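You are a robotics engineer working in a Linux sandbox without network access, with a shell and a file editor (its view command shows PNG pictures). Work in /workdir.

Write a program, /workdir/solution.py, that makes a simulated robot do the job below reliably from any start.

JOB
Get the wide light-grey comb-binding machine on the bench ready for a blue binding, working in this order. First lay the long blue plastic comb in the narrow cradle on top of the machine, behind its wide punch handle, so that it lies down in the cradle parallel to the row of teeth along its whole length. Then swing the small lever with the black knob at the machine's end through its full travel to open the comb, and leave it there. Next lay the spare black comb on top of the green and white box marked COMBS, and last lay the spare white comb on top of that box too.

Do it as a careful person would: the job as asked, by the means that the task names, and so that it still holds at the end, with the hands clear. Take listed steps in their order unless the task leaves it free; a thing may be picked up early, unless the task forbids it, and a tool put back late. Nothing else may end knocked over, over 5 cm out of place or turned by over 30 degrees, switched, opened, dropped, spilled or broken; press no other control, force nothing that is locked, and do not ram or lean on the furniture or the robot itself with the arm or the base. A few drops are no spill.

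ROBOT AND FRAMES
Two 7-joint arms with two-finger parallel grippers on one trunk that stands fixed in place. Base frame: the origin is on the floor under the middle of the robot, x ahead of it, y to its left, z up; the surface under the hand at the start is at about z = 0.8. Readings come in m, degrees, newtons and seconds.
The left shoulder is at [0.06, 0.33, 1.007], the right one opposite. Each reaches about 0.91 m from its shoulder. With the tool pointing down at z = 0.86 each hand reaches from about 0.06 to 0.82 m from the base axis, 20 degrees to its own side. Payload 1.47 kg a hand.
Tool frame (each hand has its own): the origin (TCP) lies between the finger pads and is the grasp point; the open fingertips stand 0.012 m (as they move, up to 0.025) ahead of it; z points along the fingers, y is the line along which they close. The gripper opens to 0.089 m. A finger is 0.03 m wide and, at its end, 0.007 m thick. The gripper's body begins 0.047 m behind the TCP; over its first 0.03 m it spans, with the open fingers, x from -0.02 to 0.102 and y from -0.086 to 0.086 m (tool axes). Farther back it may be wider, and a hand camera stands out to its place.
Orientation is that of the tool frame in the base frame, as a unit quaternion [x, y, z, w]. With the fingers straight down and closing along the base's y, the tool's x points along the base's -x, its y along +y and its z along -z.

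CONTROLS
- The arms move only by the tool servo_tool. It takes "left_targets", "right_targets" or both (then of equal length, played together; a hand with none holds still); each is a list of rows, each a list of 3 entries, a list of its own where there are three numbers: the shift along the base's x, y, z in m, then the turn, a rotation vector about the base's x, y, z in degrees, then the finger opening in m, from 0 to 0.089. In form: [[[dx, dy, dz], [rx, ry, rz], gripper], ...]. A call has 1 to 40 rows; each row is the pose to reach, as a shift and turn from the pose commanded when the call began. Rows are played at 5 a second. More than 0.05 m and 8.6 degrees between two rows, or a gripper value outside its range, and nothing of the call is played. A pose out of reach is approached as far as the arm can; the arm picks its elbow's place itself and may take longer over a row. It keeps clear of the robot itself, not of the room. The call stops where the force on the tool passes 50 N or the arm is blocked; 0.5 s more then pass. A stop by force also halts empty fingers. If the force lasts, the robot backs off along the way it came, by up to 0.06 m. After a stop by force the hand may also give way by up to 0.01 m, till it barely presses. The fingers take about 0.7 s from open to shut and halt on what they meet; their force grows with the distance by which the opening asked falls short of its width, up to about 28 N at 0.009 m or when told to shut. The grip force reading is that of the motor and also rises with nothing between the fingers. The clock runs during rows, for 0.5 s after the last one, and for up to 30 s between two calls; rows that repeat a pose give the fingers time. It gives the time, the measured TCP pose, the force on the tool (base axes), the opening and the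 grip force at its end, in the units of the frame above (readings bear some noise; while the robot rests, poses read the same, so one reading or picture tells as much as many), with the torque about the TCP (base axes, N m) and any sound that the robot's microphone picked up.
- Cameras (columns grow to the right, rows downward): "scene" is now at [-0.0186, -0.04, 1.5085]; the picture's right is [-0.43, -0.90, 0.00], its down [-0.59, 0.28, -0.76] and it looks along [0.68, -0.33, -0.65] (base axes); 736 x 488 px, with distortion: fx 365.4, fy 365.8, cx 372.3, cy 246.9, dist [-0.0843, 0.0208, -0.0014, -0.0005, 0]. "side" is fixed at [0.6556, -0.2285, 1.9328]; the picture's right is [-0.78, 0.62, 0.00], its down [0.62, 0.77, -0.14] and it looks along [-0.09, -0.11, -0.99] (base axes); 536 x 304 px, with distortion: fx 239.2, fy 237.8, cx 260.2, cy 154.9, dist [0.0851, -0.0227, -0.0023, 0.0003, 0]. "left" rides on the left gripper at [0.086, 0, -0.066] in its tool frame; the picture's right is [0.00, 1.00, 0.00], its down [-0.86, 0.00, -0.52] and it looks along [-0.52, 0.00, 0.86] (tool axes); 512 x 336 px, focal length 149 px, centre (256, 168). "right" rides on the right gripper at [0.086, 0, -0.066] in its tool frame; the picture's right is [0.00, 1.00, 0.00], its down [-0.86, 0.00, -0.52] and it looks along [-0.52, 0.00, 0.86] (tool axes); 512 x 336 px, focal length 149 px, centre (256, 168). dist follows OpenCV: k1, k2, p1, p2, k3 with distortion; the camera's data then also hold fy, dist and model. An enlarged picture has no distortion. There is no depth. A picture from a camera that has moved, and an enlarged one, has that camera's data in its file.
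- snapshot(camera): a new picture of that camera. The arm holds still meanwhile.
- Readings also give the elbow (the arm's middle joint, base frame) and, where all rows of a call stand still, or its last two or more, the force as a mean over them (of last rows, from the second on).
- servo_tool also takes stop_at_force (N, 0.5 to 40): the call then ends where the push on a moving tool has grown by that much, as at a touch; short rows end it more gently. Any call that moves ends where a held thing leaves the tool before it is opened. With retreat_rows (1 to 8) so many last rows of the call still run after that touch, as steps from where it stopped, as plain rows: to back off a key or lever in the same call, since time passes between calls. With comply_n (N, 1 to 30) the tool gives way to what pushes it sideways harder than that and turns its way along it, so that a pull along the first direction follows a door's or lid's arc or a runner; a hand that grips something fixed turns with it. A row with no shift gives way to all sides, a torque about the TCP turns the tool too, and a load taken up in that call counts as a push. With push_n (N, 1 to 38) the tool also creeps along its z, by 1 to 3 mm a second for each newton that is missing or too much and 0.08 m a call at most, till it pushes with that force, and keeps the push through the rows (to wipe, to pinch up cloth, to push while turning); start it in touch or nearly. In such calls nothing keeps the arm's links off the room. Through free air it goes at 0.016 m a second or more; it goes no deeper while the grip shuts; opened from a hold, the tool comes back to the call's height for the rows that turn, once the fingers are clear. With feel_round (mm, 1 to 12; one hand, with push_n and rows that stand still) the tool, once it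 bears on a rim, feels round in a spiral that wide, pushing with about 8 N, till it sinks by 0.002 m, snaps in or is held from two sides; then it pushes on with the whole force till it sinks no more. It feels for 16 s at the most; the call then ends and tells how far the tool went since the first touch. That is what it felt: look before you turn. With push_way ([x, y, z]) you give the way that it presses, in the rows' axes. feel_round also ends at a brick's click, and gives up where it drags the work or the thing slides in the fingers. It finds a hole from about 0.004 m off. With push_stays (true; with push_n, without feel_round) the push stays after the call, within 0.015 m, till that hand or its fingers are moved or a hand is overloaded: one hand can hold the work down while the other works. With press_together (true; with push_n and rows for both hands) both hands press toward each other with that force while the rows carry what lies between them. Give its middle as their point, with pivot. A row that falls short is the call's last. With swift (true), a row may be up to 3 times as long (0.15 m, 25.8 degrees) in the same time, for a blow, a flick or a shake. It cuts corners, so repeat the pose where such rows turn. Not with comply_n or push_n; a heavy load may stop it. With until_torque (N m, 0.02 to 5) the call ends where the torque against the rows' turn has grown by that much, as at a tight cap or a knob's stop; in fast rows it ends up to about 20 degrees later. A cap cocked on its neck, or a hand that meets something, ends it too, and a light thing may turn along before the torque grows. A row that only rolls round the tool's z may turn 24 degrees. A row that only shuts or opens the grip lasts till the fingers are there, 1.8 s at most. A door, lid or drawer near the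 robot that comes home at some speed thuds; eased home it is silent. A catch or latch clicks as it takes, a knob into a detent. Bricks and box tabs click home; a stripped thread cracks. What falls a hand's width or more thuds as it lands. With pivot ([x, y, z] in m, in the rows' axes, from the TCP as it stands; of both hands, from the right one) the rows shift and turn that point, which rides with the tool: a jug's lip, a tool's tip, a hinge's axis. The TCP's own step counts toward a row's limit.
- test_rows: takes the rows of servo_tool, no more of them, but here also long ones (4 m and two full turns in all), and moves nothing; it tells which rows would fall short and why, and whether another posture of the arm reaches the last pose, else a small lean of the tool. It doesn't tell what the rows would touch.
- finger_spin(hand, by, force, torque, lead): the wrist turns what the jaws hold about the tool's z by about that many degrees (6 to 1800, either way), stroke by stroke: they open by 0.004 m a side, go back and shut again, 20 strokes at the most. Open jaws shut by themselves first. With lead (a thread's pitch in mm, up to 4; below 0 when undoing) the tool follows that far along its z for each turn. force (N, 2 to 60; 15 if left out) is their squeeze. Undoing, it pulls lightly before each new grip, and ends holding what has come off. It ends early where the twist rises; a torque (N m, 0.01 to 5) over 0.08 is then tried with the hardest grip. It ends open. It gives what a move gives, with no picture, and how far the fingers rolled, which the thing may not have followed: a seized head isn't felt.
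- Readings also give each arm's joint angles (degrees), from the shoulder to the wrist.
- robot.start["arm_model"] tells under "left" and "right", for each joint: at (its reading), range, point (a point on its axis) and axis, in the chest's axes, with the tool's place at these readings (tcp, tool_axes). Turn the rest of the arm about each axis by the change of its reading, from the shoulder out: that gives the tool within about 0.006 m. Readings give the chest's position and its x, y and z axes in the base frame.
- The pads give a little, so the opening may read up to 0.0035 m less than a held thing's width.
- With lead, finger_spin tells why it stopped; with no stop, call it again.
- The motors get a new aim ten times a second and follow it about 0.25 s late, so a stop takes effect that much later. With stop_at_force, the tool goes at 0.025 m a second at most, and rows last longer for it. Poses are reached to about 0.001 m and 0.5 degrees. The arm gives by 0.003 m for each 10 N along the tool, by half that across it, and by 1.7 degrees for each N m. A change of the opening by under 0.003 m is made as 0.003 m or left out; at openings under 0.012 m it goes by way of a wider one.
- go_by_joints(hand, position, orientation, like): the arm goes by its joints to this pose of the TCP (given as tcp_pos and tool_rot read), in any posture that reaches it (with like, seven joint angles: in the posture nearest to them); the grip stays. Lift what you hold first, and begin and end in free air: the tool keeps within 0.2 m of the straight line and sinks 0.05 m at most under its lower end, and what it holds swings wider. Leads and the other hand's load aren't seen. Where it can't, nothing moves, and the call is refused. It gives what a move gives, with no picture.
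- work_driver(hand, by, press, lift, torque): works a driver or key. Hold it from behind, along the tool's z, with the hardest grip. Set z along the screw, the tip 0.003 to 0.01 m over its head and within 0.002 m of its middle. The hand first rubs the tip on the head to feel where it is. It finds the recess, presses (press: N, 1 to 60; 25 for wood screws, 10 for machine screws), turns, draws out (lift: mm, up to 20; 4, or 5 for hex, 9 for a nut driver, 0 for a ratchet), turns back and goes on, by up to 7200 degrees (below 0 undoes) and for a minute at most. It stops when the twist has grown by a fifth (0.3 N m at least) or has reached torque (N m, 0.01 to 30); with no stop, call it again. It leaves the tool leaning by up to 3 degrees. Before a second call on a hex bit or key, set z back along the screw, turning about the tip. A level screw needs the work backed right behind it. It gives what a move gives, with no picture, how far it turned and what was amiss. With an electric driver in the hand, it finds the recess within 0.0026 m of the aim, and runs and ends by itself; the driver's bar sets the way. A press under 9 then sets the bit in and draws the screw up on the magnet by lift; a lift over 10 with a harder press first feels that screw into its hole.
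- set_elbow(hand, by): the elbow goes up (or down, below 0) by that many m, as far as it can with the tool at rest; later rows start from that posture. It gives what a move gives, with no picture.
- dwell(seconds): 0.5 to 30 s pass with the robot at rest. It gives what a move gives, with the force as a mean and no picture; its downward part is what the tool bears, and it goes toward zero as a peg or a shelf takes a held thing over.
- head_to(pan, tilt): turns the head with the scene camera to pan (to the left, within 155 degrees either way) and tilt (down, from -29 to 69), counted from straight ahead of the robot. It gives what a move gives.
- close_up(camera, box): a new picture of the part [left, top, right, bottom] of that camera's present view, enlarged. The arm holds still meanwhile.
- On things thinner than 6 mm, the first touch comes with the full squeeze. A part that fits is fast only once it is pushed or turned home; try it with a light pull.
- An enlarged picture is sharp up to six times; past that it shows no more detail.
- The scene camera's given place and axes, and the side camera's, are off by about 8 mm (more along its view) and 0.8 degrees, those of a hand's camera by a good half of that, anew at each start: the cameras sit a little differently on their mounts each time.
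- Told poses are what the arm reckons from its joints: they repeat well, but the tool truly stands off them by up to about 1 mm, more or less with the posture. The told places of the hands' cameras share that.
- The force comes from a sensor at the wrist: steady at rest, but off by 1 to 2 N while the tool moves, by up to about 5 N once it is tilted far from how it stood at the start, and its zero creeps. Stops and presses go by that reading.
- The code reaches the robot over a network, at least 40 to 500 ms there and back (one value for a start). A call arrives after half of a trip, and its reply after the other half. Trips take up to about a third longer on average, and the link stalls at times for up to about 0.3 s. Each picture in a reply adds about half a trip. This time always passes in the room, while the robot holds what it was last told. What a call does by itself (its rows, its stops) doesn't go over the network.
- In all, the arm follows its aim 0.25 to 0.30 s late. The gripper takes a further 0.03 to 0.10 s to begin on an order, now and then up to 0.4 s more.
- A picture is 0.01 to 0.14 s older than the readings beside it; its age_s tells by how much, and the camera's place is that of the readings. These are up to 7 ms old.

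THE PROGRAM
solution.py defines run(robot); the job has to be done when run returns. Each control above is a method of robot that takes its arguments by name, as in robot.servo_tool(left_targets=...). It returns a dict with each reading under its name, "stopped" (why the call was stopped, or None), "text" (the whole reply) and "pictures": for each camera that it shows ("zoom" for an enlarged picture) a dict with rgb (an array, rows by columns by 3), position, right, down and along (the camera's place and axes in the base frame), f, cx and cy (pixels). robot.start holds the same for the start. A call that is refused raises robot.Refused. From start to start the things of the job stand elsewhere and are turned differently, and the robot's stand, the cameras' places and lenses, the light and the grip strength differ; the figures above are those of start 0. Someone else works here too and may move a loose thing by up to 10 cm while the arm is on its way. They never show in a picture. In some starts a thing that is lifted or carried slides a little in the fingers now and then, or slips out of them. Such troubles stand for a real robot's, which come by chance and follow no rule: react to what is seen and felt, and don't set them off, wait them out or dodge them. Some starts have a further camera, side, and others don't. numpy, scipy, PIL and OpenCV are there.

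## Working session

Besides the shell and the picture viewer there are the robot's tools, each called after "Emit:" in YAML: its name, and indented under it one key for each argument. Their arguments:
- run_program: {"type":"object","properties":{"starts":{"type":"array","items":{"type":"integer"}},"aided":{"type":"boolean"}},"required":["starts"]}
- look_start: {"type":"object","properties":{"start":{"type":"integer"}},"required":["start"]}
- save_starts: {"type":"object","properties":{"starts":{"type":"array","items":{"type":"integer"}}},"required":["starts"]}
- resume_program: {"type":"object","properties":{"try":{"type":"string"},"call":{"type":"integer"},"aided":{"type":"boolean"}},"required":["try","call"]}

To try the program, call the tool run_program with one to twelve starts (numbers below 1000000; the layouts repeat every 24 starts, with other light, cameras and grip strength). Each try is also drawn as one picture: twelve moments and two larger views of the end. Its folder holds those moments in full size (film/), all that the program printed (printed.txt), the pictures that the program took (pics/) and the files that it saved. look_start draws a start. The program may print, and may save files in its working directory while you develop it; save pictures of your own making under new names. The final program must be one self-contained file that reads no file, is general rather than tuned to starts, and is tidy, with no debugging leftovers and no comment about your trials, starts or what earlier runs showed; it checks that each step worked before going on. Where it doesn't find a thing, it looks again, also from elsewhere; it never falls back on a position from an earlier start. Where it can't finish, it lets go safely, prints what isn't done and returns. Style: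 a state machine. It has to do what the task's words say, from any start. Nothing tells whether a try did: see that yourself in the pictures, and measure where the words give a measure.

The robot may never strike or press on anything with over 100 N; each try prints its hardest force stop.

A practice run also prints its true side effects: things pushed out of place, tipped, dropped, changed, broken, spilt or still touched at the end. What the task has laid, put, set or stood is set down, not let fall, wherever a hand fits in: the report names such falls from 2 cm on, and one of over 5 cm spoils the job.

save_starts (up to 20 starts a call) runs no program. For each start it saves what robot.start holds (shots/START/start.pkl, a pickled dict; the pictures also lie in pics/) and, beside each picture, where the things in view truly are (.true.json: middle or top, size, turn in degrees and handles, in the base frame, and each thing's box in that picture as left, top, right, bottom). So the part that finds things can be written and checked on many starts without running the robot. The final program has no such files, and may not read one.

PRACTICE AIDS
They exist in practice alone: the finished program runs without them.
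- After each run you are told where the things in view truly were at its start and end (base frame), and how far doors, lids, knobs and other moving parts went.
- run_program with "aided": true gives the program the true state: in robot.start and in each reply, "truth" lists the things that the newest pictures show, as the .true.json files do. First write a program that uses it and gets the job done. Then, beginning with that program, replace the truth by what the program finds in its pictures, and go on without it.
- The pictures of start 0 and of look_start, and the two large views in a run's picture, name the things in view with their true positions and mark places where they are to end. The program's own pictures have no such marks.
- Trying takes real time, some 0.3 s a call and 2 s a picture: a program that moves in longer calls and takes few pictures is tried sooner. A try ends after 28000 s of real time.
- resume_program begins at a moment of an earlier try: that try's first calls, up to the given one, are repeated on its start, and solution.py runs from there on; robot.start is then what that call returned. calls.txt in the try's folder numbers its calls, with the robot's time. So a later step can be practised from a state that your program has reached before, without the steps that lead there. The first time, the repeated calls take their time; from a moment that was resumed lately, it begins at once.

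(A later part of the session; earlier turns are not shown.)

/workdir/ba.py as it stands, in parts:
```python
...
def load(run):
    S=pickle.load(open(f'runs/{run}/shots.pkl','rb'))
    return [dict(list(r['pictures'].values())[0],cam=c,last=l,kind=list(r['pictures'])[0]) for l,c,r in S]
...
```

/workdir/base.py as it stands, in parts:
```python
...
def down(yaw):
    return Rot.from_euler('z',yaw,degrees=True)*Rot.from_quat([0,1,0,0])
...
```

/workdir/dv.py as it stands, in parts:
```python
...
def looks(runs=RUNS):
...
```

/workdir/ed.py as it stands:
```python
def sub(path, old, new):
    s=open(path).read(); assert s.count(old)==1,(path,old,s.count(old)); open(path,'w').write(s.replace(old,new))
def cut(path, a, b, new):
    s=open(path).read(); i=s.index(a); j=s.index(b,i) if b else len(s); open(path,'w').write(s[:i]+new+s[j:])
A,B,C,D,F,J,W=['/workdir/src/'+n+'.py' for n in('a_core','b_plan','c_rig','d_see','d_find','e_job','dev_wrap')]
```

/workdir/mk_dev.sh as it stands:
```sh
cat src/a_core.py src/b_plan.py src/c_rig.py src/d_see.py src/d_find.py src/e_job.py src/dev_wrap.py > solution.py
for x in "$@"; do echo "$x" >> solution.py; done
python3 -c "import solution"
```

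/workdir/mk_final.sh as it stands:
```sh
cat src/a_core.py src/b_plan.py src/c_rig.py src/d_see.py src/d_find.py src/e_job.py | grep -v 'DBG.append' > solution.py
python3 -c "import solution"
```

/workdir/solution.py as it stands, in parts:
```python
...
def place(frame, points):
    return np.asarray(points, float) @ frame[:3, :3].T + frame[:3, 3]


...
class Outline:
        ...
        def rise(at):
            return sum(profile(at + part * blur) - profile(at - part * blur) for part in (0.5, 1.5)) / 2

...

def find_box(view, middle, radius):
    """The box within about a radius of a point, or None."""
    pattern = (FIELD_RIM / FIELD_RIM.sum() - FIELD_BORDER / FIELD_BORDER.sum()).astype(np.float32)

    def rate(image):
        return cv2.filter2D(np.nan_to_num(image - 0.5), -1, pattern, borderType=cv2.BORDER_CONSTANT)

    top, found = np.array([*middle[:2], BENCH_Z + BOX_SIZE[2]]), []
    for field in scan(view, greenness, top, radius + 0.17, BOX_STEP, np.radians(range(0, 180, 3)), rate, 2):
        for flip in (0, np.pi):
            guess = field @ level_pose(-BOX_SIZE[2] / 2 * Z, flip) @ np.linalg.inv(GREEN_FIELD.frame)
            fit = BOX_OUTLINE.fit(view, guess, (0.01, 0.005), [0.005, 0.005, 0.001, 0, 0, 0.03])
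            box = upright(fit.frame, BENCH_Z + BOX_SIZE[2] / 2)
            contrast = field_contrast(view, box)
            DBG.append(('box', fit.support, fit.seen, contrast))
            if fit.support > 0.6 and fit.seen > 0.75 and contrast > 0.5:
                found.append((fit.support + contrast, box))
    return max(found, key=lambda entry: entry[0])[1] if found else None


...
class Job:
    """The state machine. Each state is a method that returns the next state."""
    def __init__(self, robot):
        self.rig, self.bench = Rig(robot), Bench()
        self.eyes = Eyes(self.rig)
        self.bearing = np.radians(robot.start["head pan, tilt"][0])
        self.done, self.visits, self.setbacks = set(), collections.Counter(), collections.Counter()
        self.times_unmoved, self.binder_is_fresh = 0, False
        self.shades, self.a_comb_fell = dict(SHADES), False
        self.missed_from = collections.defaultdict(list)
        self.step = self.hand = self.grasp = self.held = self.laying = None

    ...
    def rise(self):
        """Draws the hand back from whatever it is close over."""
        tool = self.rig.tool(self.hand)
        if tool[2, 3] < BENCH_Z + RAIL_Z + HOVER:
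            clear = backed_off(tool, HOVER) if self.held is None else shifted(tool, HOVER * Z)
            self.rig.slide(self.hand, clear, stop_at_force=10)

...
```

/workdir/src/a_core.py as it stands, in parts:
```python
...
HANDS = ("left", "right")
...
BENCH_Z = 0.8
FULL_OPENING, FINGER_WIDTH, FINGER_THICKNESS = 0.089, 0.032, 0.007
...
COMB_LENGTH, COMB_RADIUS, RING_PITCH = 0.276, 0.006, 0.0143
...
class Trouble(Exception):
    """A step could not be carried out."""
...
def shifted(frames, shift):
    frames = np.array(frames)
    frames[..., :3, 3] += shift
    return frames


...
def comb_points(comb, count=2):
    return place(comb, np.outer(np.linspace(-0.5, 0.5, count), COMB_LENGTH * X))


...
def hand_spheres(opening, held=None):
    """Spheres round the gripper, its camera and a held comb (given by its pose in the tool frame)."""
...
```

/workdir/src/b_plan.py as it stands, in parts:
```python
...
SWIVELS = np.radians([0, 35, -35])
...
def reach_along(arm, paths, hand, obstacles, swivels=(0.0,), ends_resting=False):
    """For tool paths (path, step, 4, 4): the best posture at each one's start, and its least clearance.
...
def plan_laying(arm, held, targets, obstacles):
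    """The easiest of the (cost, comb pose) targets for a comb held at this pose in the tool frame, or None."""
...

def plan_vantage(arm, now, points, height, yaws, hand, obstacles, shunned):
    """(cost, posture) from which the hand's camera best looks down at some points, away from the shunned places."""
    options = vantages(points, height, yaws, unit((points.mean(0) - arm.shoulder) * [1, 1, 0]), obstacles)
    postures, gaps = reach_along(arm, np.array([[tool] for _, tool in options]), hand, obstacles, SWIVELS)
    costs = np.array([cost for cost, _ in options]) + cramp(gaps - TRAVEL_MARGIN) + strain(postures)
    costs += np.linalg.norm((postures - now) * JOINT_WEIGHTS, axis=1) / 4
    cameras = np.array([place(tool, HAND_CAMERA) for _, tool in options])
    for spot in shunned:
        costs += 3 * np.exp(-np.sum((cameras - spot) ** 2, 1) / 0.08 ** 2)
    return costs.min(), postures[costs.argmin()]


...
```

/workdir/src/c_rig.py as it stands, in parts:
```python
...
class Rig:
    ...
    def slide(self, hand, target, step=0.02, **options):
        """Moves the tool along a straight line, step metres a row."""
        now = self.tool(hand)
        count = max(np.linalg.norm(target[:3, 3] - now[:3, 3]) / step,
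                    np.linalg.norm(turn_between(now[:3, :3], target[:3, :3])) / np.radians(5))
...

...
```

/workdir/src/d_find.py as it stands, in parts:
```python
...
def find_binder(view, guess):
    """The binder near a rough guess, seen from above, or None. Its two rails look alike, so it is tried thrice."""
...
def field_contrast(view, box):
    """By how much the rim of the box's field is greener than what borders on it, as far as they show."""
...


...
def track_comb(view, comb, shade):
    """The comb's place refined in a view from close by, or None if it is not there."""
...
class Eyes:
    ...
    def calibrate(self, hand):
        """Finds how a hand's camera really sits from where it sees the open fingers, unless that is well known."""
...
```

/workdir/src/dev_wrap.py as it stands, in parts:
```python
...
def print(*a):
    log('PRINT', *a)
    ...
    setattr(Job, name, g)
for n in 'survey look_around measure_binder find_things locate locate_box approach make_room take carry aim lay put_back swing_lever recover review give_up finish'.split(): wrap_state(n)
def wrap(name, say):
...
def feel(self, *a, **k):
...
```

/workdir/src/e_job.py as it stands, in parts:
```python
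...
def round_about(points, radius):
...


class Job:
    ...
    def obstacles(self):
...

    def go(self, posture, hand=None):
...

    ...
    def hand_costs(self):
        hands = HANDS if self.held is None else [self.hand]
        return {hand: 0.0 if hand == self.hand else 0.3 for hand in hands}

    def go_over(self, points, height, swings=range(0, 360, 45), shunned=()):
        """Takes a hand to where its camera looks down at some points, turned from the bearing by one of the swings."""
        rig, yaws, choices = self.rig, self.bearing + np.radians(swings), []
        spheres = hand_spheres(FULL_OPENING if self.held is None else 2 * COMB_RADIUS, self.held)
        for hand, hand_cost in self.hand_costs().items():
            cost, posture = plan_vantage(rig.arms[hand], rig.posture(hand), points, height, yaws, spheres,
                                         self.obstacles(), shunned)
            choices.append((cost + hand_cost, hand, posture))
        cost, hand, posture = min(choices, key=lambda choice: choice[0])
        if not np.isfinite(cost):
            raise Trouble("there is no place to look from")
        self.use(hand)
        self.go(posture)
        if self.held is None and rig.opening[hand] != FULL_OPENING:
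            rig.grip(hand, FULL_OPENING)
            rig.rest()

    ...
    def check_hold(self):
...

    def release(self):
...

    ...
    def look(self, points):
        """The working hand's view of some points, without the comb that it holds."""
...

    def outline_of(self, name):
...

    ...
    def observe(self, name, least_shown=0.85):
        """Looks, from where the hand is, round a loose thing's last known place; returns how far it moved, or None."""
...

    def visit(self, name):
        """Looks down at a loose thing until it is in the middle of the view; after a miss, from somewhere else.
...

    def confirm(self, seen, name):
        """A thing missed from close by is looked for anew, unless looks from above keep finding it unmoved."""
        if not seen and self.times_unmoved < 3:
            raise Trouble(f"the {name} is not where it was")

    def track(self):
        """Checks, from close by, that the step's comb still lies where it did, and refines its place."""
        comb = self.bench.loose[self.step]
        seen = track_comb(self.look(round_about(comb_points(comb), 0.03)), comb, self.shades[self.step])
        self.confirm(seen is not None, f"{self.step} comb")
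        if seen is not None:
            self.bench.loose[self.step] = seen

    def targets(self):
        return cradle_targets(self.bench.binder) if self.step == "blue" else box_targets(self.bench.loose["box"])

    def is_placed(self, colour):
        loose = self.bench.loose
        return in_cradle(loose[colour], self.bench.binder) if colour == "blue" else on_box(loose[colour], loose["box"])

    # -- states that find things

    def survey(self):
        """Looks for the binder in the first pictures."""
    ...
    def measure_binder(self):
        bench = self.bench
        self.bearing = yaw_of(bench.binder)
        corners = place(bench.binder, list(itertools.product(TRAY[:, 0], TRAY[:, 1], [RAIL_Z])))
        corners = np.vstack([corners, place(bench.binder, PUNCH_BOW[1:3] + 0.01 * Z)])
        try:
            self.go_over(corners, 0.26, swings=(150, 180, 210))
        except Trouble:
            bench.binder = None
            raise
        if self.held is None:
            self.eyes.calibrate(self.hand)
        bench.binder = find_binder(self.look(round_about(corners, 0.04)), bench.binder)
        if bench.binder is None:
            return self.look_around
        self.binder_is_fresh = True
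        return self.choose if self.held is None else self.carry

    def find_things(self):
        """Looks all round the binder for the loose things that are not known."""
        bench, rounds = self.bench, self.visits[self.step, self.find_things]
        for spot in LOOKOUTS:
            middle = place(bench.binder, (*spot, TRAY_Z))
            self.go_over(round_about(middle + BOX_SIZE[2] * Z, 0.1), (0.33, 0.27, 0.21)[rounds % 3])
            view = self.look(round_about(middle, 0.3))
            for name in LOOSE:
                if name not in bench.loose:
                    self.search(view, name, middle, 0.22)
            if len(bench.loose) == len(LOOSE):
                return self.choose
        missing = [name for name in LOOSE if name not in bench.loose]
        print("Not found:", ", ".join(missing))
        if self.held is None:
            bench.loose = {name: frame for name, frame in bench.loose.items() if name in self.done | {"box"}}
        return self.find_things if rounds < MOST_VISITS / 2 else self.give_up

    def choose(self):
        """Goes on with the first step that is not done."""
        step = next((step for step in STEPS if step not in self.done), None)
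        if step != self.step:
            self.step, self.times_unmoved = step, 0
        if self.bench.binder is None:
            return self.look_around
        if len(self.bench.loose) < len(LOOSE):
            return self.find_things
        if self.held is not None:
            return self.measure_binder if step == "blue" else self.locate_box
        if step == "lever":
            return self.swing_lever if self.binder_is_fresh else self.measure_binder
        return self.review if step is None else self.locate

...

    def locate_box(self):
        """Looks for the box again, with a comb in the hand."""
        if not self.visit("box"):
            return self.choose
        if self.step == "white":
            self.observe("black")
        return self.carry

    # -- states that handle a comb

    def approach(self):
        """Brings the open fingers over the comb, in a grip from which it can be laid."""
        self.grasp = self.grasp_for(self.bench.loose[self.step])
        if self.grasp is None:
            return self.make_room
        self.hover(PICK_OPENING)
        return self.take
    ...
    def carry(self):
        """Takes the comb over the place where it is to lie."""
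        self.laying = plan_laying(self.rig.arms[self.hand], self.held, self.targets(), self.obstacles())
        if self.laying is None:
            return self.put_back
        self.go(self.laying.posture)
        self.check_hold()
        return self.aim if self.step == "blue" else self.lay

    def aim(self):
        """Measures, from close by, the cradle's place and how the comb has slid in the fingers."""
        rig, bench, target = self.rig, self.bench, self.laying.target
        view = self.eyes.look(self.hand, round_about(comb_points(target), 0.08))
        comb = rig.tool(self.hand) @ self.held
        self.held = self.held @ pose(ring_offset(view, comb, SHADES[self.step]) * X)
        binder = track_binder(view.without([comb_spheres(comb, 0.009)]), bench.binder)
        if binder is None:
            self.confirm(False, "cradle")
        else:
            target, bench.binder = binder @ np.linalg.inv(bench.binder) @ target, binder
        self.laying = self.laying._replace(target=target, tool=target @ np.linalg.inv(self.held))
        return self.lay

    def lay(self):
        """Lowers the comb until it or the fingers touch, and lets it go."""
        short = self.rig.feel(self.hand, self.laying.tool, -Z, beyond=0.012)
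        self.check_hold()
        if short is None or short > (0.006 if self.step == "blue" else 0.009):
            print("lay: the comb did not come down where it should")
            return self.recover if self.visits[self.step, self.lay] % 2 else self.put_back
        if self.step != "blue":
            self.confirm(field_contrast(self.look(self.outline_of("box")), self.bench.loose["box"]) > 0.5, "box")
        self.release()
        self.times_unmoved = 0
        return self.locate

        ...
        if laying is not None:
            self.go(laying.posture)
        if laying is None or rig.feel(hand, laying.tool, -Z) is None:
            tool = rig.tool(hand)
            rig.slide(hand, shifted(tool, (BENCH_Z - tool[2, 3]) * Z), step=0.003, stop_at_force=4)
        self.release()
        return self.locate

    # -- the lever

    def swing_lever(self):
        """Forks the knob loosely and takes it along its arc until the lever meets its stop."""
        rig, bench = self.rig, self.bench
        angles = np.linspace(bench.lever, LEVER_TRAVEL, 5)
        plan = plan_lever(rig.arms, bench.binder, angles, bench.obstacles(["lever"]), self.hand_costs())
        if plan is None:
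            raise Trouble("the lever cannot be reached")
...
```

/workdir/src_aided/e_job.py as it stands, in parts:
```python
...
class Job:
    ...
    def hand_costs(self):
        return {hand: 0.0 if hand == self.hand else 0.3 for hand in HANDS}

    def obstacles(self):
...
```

```bash
cd /workdir; cp -r src src_v1; cat > /tmp/e10.py <<'EOF'
from ed import *
sub(J, '''        hands = HANDS if self.held is None else [self.hand]
        return {hand: 0.0 if hand == self.hand else 0.3 for hand in hands}
''', '''        return {hand: 0.0 if hand == self.hand else 0.3 for hand in HANDS}
''')
sub(J, '''        spheres = hand_spheres(FULL_OPENING if self.held is None else 2 * COMB_RADIUS, self.held)
        for hand, hand_cost in self.hand_costs().items():
            cost, posture = plan_vantage(rig.arms[hand], rig.posture(hand), points, height, yaws, spheres,
                                         self.obstacles(), shunned)
''', '''        for hand, hand_cost in self.hand_costs().items():
            cost, posture = plan_vantage(rig.arms[hand], rig.posture(hand), points, height, yaws, self.obstacles(),
                                         shunned)
''')
sub(B, '''def plan_vantage(arm, now, points, height, yaws, hand, obstacles, shunned):''', '''def plan_vantage(arm, now, points, height, yaws, obstacles, shunned):''')
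sub(B, '''    postures, gaps = reach_along(arm, np.array([[tool] for _, tool in options]), hand, obstacles, SWIVELS)
''', '''    paths = np.array([[tool] for _, tool in options])
    postures, gaps = reach_along(arm, paths, hand_spheres(FULL_OPENING), obstacles, SWIVELS)
''')
sub(J, '''        if self.held is None and rig.opening[hand] != FULL_OPENING:''', '''        if rig.opening[hand] != FULL_OPENING:''')
cut(J, '''    def confirm(self''', '''    def targets(self''', '''    def track(self):
        """Refines the step's comb's place from close by.

        If it is not there it is looked for anew, unless looks from above keep finding it unmoved.
        """
        comb = self.bench.loose[self.step]
        seen = track_comb(self.look(round_about(comb_points(comb), 0.03)), comb, self.shades[self.step])
        if seen is not None:
            self.bench.loose[self.step] = seen
        elif self.times_unmoved < 3:
            raise Trouble(f"the {self.step} comb is not where it was")

    def doubt(self, name):
        """A target that looks wrong from close by is measured anew; once that was done twice, touch alone decides."""
        if self.visits[self.step, self.locate_target] < 2:
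            raise Trouble(f"the {name} is not where it was")

''')
sub(J, '''        if self.held is None:
            self.eyes.calibrate(self.hand)
        bench.binder = find_binder(self.look(round_about(corners, 0.04)), bench.binder)
        if bench.binder is None:
            return self.look_around
        self.binder_is_fresh = True
        return self.choose if self.held is None else self.carry
''', '''        self.eyes.calibrate(self.hand)
        bench.binder = find_binder(self.look(round_about(corners, 0.04)), bench.binder)
        self.binder_is_fresh = True
        return self.choose
''')
sub(J, '''        if self.held is None:
            bench.loose = {name: frame for name, frame in bench.loose.items() if name in self.done | {"box"}}
''', '''        bench.loose = {name: frame for name, frame in bench.loose.items() if name in self.done | {"box"}}
''')
sub(J, '''        if self.held is not None:
            return self.measure_binder if step == "blue" else self.locate_box
''', '')
cut(J, '''    def locate_box(self):''', '''    # -- states that handle a comb''', '''    def locate_target(self):
        """Looks again for what the step's comb is to lie on."""
        if self.step == "blue":
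            return self.measure_binder
        if self.visit("box") and self.step == "white":
            self.observe("black")
        return self.choose

''')
sub(J, '''        if self.laying is None:
            return self.put_back
''', '''        if self.laying is None:
            raise Trouble(f"the {self.step} comb cannot be laid from this grip")
''')
sub(J, '''self.confirm(False, "cradle")''', '''self.doubt("cradle")''')
cut(J, '''            print("lay: the comb did not''', '''    # -- the lever''', '''            raise Trouble(f"the {self.step} comb did not come down where it should")
        if self.step != "blue" and not field_contrast(self.look(self.outline_of("box")), self.bench.loose["box"]) > 0.42:
            self.doubt("box")
        self.release()
        return self.locate

    def put_back(self):
        """Sets the held comb down where it was taken from; where that cannot be done, under the hand."""
        rig, hand, laying = self.rig, self.hand, None
        if self.put_back not in self.faltering:
            laying = plan_laying(rig.arms[hand], self.held, [(0.0, self.bench.loose[self.step])], self.obstacles())
        if laying is not None:
            self.go(laying.posture)
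        if laying is None or rig.feel(hand, laying.tool, -Z) is None:
            tool = rig.tool(hand)
            rig.slide(hand, shifted(tool, (BENCH_Z - tool[2, 3]) * Z), step=0.003, stop_at_force=4)
        self.check_hold()
        self.release()
        return self.locate_target

''')
EOF
PYTHONPATH=. python3 /tmp/e10.py; sed -n '/    def work/,/# -- moving/p;/def rise/,$p' src/e_job.py
```

```text
    def work(self):
        state = self.survey
        while state is not None:
            self.visits[self.step, state] += 1
            if self.visits[self.step, state] > MOST_VISITS:
                print(f"{state.__name__}: tried too often")
                state = self.give_up
            try:
                state = state()
            except (Trouble, self.rig.robot.Refused) as trouble:
                print(f"{state.__name__}: {trouble}")
                self.setbacks[self.step] += 1
                state = {self.give_up: self.finish, self.finish: None}.get(state, self.recover)
        for step in STEPS:
            print("Done:" if step in self.done else "Not done:", STEPS[step])

    # -- moving
    def rise(self):
        """Draws the hand back from whatever it is close over."""
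        tool = self.rig.tool(self.hand)
        if tool[2, 3] < BENCH_Z + RAIL_Z + HOVER:
            clear = backed_off(tool, HOVER) if self.held is None else shifted(tool, HOVER * Z)
            self.rig.slide(self.hand, clear, stop_at_force=10)

    def recover(self):
        """Notes a comb that slipped out, and gets the hand clear."""
        rig, hand = self.rig, self.hand
        rig.rest()
        if hand is not None:
            if self.held is not None and not self.holding():
                self.bench.loose[self.step] = upright(rig.tool(hand) @ self.held, BENCH_Z + TRAY_Z)
                self.held, self.a_comb_fell = None, True
            if self.held is None and rig.opening[hand] < rig.width(hand) + 0.005 < FULL_OPENING:
                rig.grip(hand, max(rig.width(hand) + 0.005, RELEASE_OPENING))
            self.rise()
        return self.choose

    def review(self):
        """Looks the finished work over once more; what no longer holds is done again."""
        if self.visit("blue"):
            self.done -= {colour for colour in SHADES if not self.is_placed(colour)}
        return self.finish if len(self.done) == len(STEPS) and "blue" in self.bench.loose else self.choose

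    def give_up(self):
        if self.held is not None and self.holding():
            self.put_back()
        return self.finish

    def finish(self):
        if self.hand is not None:
            self.rise()
            self.park(self.hand)


def run(robot):
    Job(robot).work()
```

```bash
cd /workdir; cat > /tmp/e11.py <<'EOF'
from ed import *
cut(J, '''    def put_back(self):''', '''    # -- the lever''', '''    def put_back(self):
        """Sets the held comb down where it was taken from, since it would hide much from the hand's camera."""
        rig, hand = self.rig, self.hand
        laying = plan_laying(rig.arms[hand], self.held, [(0.0, self.bench.loose[self.step])], self.obstacles())
        if laying is None:
            raise Trouble("its old place cannot be reached")
        self.go(laying.posture)
        if rig.feel(hand, laying.tool, -Z) is None:
            return self.set_down
        self.check_hold()
        self.release()
        return self.locate_target

    def set_down(self):
        """Lowers the held comb straight down until something bears it, and lets it go."""
        tool = self.rig.tool(self.hand)
        self.rig.slide(self.hand, shifted(tool, (BENCH_Z - tool[2, 3]) * Z), step=0.003, stop_at_force=4)
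        self.release()
        return self.locate_target

''')
sub(J, '''                self.setbacks[self.step] += 1
''', '''                self.setbacks[self.step] += 1
                self.failed = state
''')
sub(J, '''self.grasp = self.held = self.laying = None''', '''self.grasp = self.held = self.laying = self.failed = None''')
sub(J, '''        """Notes a comb that slipped out, and gets the hand clear."""''', '''        """Gets the hand clear. A comb that slipped out is noted, and one that is still held is put down."""''')
sub(J, '''            self.rise()
        return self.choose
''', '''            self.rise()
        if self.held is None:
            return self.choose
        return self.set_down if self.failed == self.put_back else self.put_back
''')
sub(J, '''            self.put_back()
''', '''            self.set_down()
''')
sub(J, '''        if self.step != "blue" and not field_contrast(self.look(self.outline_of("box")), self.bench.loose["box"]) > 0.42:
            self.doubt("box")
''', '''        if self.step != "blue" and not box_shows(self.look(self.outline_of("box")), self.bench.loose["box"]):
            self.doubt("box")
''')
sub(F, '''def find_box(view, middle, radius):''', '''def box_shows(view, box):
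    """Whether a view from close over the box has it in this place."""
    return field_contrast(view, box) > 0.42


def find_box(view, middle, radius):''')
sub(W, 'locate locate_box approach', 'locate locate_target set_down approach')
EOF
PYTHONPATH=. python3 /tmp/e11.py; cat >> src/dev_wrap.py <<'EOF'
FAKE = {}
_lay, _put_back = Job.lay, Job.put_back
def fake(self): return FAKE.get(self.rig.robot.start['head pan, tilt'][0], {}).get(self.step)
def lay(self):
    if fake(self) and self.visits[self.step, self.lay] == 1:
        self.rig.feel(self.hand, self.laying.tool, -Z, beyond=0.012); raise Trouble('sabotage')
    return _lay(self)
def put_back(self):
    if fake(self) == 2: raise Trouble('sabotage')
    return _put_back(self)
Job.lay, Job.put_back = lay, put_back
EOF
sh mk_final.sh;  python3 unused.py | grep -v "name _"; awk 'length>120{print FNR": "$0}' solution.py
sh mk_dev.sh "FAKE = {-54.4: dict(blue=1, black=1, white=1), 21.8: dict(blue=1, black=2, white=1), 21.1: dict(blue=2, white=2), -25.6: dict(blue=1, black=1)}"; grep -B12 -A3 "did not come down" runs/023_start17/log.txt | grep -v dwell | cut -c1-150 | tail -12; grep -A9 "did not come down" runs/023_start17/log.txt | grep TRUE;  grep -B3 -A12 "not where" runs/023_start0/log.txt | grep -E "TRUE|track_comb|PRINT"
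```

```text
def run
  . 209.8 go_by l [0.3731, 0.2859, 0.9059] F [-0.2, 0.2, 0.1] w 0.0 0.3 
  track_comb #18 [2.0, 0.6, 0.0, 0.3, 0.0] track[0.4,0.54,0.0,0.42] wave[0.91]
  . 214.2 servo l [0.371, 0.2903, 0.8564] F [0.0, 0.2, -0.1] w 0.0  
  . 216.4 servo l [0.3719, 0.2906, 0.8565] F [-0.2, 0.2, 0.0] w 0.0  
  . 218.7 servo l [0.3731, 0.2893, 0.8562] F [-0.1, 0.1, -0.2] w 0.0  
  . 221.9 servo l [0.3714, 0.2904, 0.8408] F [-0.2, 0.2, -0.1] w 0.0  
  . 224.7 servo l [0.3725, 0.2905, 0.832] F [-0.1, 0.0, -0.1] w 0.0  
  feel None
PRINT approach: the fingers did not come down on the comb
STATE recover black 226 
  . 228.7 servo l [0.3726, 0.2905, 0.8319] F [-0.2, 0.1, -0.2] w 0.0168  
  . 232.3 servo l [0.3724, 0.2908, 0.9021] F [-0.1, 0.2, -0.2] w 0.0168  
   TRUE black off [ 81. -30.   0.] tilt 0
   TRUE black off [-64.  62.   0.] tilt 0
  track_comb #19 None track[0.33,0.57,6.91,0.3]
PRINT take: the black comb is not where it was
  track_comb #39 None track[0.2,0.34,1.19,1.07]
PRINT take: the white comb is not where it was
```

Emit:
run_program:
  starts: [15,9,4,0]
  aided: true

```text
start 15: the program ran to its end; ended at 712 s after 416 calls; force stops 0; side effects: none; picture: runs/024_start15/film.png
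truly, at the start (base frame, m): binding comb middle [0.3, -0.53, 0.806], turned 0.0 degrees; comb cradle top [0.3, -0.85, 0.875], turned 180.0 degrees; comb opening lever middle [0.112, -0.84, 0.928], turned to 0.0 degrees (shut 0.0, open 70.0); binding comb middle [0.54, -0.72, 0.806], turned -90.0 degrees; comb box middle [0.672, -0.691, 0.83], turned 90.0 degrees; binding comb middle [0.58, -0.72, 0.806], turned -90.0 degrees; comb binder lever middle [0.3, -0.691, 1.011], turned to -0.0 degrees (shut 0.0, open 55.0); ink pad middle [-0.02, -0.786, 0.808], turned -180.0 degrees; time stamp print bar middle [-0.07, -1.036, 0.952], slid to -0.0 (shut 0.0, open 0.002); comb binder middle [0.3, -0.735, 0.846], turned 180.0 degrees; rubber stamp middle [-0.15, -0.776, 0.839], turned 180.0 degrees; time stamp machine middle [-0.07, -1.001, 0.875], turned 180.0 degrees
truly, at the end (base frame, m): binding comb middle [0.301, -0.851, 0.881], turned 0.0 degrees; comb cradle top [0.3, -0.85, 0.875], turned 180.0 degrees; comb opening lever middle [0.112, -0.767, 0.877], turned to 70.0 degrees (shut 0.0, open 70.0); binding comb middle [0.664, -0.689, 0.866], turned -87.0 degrees; comb box middle [0.683, -0.69, 0.83], turned 93.0 degrees; binding comb middle [0.707, -0.688, 0.866], turned -87.0 degrees
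truly, parts that move: comb opening lever turns from 0 (shut) to 70 (open) degrees: 0 at the start, 0 to 70 on the way, 70 at the end; comb binder lever turns from 0 (shut) to 55 (open) degrees: -0 at the start, -0 to -0 on the way, -0 at the end; time stamp print bar slides from 0 (shut) to 2 (open) mm: -0 at the start, -0 to -0 on the way, -0 at the end; check writer lever turns from 0 (shut) to 55 (open) degrees: -0 at the start, -0 to -0 on the way, -0 at the end; bench window right crank turns from 0 (shut) to 1440 (open) degrees: 0 at the start, 0 to 0 on the way, 0 at the end; sharpener crank turns from 0 (shut) to 360 (open) degrees: 0 at the start, 0 to 0 on the way, 0 at the end
lay: sabotage
take: the blue comb is not in the fingers
take: the blue comb is not where it was
lay: sabotage
lay: sabotage

start 9: the program ran to its end; ended at 605 s after 340 calls; force stops 0; side effects: comb black was dropped, not set down; binding comb was let fall 6 cm into its place; picture: runs/024_start9/film.png
truly, at the start (base frame, m): binding comb middle [0.33, 0.2, 0.806], turned 90.0 degrees; comb cradle top [0.65, 0.2, 0.875], turned -90.0 degrees; comb opening lever middle [0.64, 0.012, 0.928], turned to 0.0 degrees (shut 0.0, open 70.0); binding comb middle [0.52, 0.44, 0.806], turned 0.0 degrees; comb box middle [0.496, 0.563, 0.83], turned 1.0 degrees; binding comb middle [0.52, 0.48, 0.806], turned 0.0 degrees; comb binder lever middle [0.491, 0.2, 1.011], turned to -0.0 degrees (shut 0.0, open 55.0)
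truly, at the end (base frame, m): binding comb middle [0.649, 0.198, 0.881], turned 90.0 degrees; comb cradle top [0.65, 0.2, 0.875], turned -90.0 degrees; comb opening lever middle [0.567, 0.012, 0.877], turned to 70.0 degrees (shut 0.0, open 70.0); binding comb middle [0.487, 0.579, 0.866], turned 1.0 degrees; comb box middle [0.496, 0.563, 0.83], turned 1.0 degrees; binding comb middle [0.498, 0.546, 0.866], turned 1.0 degrees
truly, parts that move: comb opening lever turns from 0 (shut) to 70 (open) degrees: 0 at the start, 0 to 70 on the way, 70 at the end; comb binder lever turns from 0 (shut) to 55 (open) degrees: -0 at the start, -0 to -0 on the way, -0 at the end; sharpener crank turns from 0 (shut) to 360 (open) degrees: 0 at the start, 0 to 0 on the way, 0 at the end; check writer lever turns from 0 (shut) to 55 (open) degrees: -0 at the start, -0 to -0 on the way, -0 at the end; time stamp print bar slides from 0 (shut) to 2 (open) mm: -0 at the start, -0 to -0 on the way, -0 at the end; bench window right crank turns from 0 (shut) to 1440 (open) degrees: 0 at the start, 0 to 0 on the way, 0 at the end; seal embosser lever turns from 0 (shut) to 55 (open) degrees: -0 at the start, -0 to -0 on the way, -0 at the end
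lay: sabotage
take: the fingers did not come down beside the comb
carry: the left arm was stopped on its way: stopped (left hand): the held thing left the tool; the commanded p
lay: sabotage

start 4: the program ran to its end; ended at 386 s after 202 calls; force stops 0; side effects: none; picture: runs/024_start4/film.png
truly, at the start (base frame, m): binding comb middle [0.23, 0.05, 0.806], turned 90.0 degrees; comb cradle top [0.55, 0.05, 0.875], turned -90.0 degrees; comb opening lever middle [0.54, -0.138, 0.928], turned to 0.0 degrees (shut 0.0, open 70.0); binding comb middle [0.42, 0.29, 0.806], turned 0.0 degrees; comb box middle [0.289, 0.535, 0.83], turned 117.0 degrees; binding comb middle [0.42, 0.33, 0.806], turned 0.0 degrees; comb binder lever middle [0.391, 0.05, 1.011], turned to -0.0 degrees (shut 0.0, open 55.0); comb binder middle [0.435, 0.05, 0.846], turned -90.0 degrees; ink pad middle [0.486, -0.27, 0.808], turned -90.0 degrees; time stamp print bar middle [0.736, -0.32, 0.952], slid to -0.0 (shut 0.0, open 0.002); time stamp machine middle [0.701, -0.32, 0.875], turned -90.0 degrees
truly, at the end (base frame, m): binding comb middle [0.551, 0.052, 0.881], turned 91.0 degrees; comb cradle top [0.55, 0.05, 0.875], turned -90.0 degrees; comb opening lever middle [0.467, -0.138, 0.877], turned to 70.0 degrees (shut 0.0, open 70.0); binding comb middle [0.273, 0.524, 0.866], turned 116.0 degrees; comb box middle [0.289, 0.535, 0.83], turned 117.0 degrees; binding comb middle [0.309, 0.547, 0.866], turned 117.0 degrees
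truly, parts that move: comb opening lever turns from 0 (shut) to 70 (open) degrees: 0 at the start, 0 to 70 on the way, 70 at the end; comb binder lever turns from 0 (shut) to 55 (open) degrees: -0 at the start, -0 to -0 on the way, -0 at the end; time stamp print bar slides from 0 (shut) to 2 (open) mm: -0 at the start, -0 to -0 on the way, -0 at the end; sharpener crank turns from 0 (shut) to 360 (open) degrees: 0 at the start, 0 to 0 on the way, 0 at the end; check writer lever turns from 0 (shut) to 55 (open) degrees: -0 at the start, -0 to -0 on the way, -0 at the end; seal embosser lever turns from 0 (shut) to 55 (open) degrees: -0 at the start, -0 to -0 on the way, -0 at the end; bench window right crank turns from 0 (shut) to 1440 (open) degrees: 0 at the start, 0 to 0 on the way, 0 at the end
lay: sabotage
put_back: sabotage
lay: sabotage
put_back: sabotage

start 0: the program ran to its end; ended at 550 s after 297 calls; force stops 0; side effects: none; picture: runs/024_start0/film.png
truly, at the start (base frame, m): binding comb middle [0.375, -0.375, 0.806], turned 45.0 degrees; comb cradle top [0.601, -0.601, 0.875], turned -135.0 degrees; comb opening lever middle [0.461, -0.727, 0.928], turned to 0.0 degrees (shut 0.0, open 70.0); binding comb middle [0.679, -0.339, 0.806], turned -45.0 degrees; comb box middle [0.731, -0.077, 0.83], turned -144.0 degrees; binding comb middle [0.707, -0.311, 0.806], turned -45.0 degrees; comb binder lever middle [0.489, -0.488, 1.011], turned to -0.0 degrees (shut 0.0, open 55.0)
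truly, at the end (base frame, m): binding comb middle [0.599, -0.603, 0.881], turned 45.0 degrees; comb cradle top [0.601, -0.601, 0.875], turned -135.0 degrees; comb opening lever middle [0.41, -0.675, 0.877], turned to 70.0 degrees (shut 0.0, open 70.0); binding comb middle [0.741, -0.099, 0.866], turned 36.0 degrees; comb box middle [0.731, -0.077, 0.83], turned -144.0 degrees; binding comb middle [0.719, -0.06, 0.866], turned -144.0 degrees
truly, parts that move: comb opening lever turns from 0 (shut) to 70 (open) degrees: 0 at the start, 0 to 70 on the way, 70 at the end; comb binder lever turns from 0 (shut) to 55 (open) degrees: -0 at the start, -0 to -0 on the way, -0 at the end; time stamp print bar slides from 0 (shut) to 2 (open) mm: -0 at the start, -0 to -0 on the way, -0 at the end; check writer lever turns from 0 (shut) to 55 (open) degrees: -0 at the start, -0 to -0 on the way, -0 at the end; bench window right crank turns from 0 (shut) to 1440 (open) degrees: 0 at the start, 0 to 0 on the way, 0 at the end
lay: sabotage
lay: sabotage
```

```bash
cd /workdir
python3 - <<'EOF'
import pickle,numpy as np
L=pickle.load(open('runs/024_start15/looks.pkl','rb'))['log'];last=None
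for i,d in enumerate(L):
    b=d['true'].get('box')
    if b is None: continue
    k=(tuple(b[:2,3].round(3)),round(np.degrees(np.arctan2(b[1,0],b[0,0]))))
    if k!=last: print(i,d['state'],d['step'],d['readings']['t'],k)
    last=k
EOF
grep -B8 -A12 "left the tool" runs/024_start9/log.txt | grep -v dwell | cut -c1-150 | head -30
```

```text
0 survey None 0.0 ((np.float64(0.672), np.float64(-0.691)), 90)
36 locate_target black 419.0 ((np.float64(0.683), np.float64(-0.689)), 93)
64 take white 661.9 ((np.float64(0.683), np.float64(-0.69)), 93)
  . 358.9 servo l [0.4975, 0.4193, 0.8359] F [0.1, -0.4, 0.3] w 0.0255  
  . 361.8 servo l [0.4999, 0.42, 0.8284] F [0.2, -0.3, 0.4] w 0.0255  stopped in row 11 (left hand): the force on the tool changed by as much as was a
  feel -3.2
  . 363.9 servo l [0.499, 0.4198, 0.8305] F [0.0, -0.2, 0.1] w 0.0255  
  track_comb #32 [0.6, -1.8, 0.0, -1.5, 0.0] track[0.36,0.52,0.0,0.65] wave[0.82]
  . 366.8 servo l [0.4991, 0.4197, 0.8303] F [0.0, -0.3, 0.0] w 0.012  
  . 369.0 servo l [0.4997, 0.4194, 0.9001] F [0.5, -0.4, 0.2] w 0.012  
STATE carry black 369 
  . 371.2 go_by l [0.3864, 0.5774, 0.9614] F [-0.1, -0.3, -0.2] w 0.0 1.1 stopped (left hand): the held thing left the tool; the commanded pose is now
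PRINT carry: the left arm was stopped on its way: stopped (left hand): the held thing left the tool; the commanded pose is now the measured one
STATE recover black 371 
  . 373.8 servo l [0.3866, 0.5773, 0.9613] F [0.1, -0.3, -0.2] w 0.0168  
  . 377.3 servo l [0.3627, 0.5771, 1.0267] F [0.4, -0.4, -0.1] w 0.0168  
STATE locate black 377 
  . 381.2 go_by l [0.4329, 0.5817, 1.0607] F [0.4, -0.7, 0.1] w 0.0168 2.0 
  . 383.3 go_by l [0.5004, 0.5795, 1.0765] F [0.4, -0.4, 0.0] w 0.0168 5.2 
  . 387.1 servo l [0.5006, 0.5786, 1.0765] F [0.6, -0.5, -0.2] w 0.0888  
   TRUE black off [-125.  156.   60.] tilt 0
  find_comb #33 ('black', [3.6, -4.0, 0.0, -0.4, 0.0]) comb[0.58,0.89,0.47,1.08]
  . 394.0 go_by l [0.4907, 0.5747, 1.1214] F [0.5, -0.4, -0.3] w 0.0888 4.9 
  find_comb #34 ('black', [3.7, -4.7, 0.0, -0.2, 0.0]) comb[0.61,0.92,0.53,0.85]
  find_box #35 [0.7, -3.7, 0.0, -0.2, 0.0] box[0.99,0.97,0.95] box[0.52,0.97,0.88]
```

```bash
cd /workdir && ls && wc -l src/* && cat mk_final.sh mk_dev.sh && ls runs | tail -20
```

```text
ba.py
base.py
cand.py
caps.txt
dv.py
ed.py
final_v1.py
joint.py
k0.py
kin.py
lay.py
lg.sh
looks.py
meas.py
mk_aided.sh
mk_dev.sh
mk_final.sh
mont.py
mount2.pkl
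mounts.pkl
ov.py
par.sh
pics
rect.py
rp.py
runs
shots
sm.py
solution.py
sp.py
src
src_aided
src_v1
start0
stat1.py
stat2.py
strips.py
sv.py
t_back.py
t_back2.py
t_bin2.py
t_bin3.py
t_bind.py
t_bow.py
t_box.py
t_cal.py
t_cam.py
t_comb.py
t_con.py
t_dark.py
t_lev.py
t_look.py
t_mc.py
t_near.py
t_occ.py
t_start.py
t_start2.py
t_v.py
tab.py
tplan.py
unused.py
v
   292 src/a_core.py
   310 src/b_plan.py
    97 src/c_rig.py
   413 src/d_find.py
   124 src/d_see.py
    62 src/dev_truth.py
    21 src/dev_util.py
   161 src/dev_wrap.py
   484 src/e_job.py
    44 src/exp1.py
    23 src/exp2.py
  2031 total
cat src/a_core.py src/b_plan.py src/c_rig.py src/d_see.py src/d_find.py src/e_job.py | grep -v 'DBG.append' > solution.py
python3 -c "import solution"
cat src/a_core.py src/b_plan.py src/c_rig.py src/d_see.py src/d_find.py src/e_job.py src/dev_wrap.py > solution.py
for x in "$@"; do echo "$x" >> solution.py; done
python3 -c "import solution"
022_start120
022_start121
022_start127
022_start129
022_start133
022_start134
022_start135
022_start137
022_start138
022_start139
022_start141
022_start142
023_start0
023_start11
023_start15
023_start17
024_start0
024_start15
024_start4
024_start9
```

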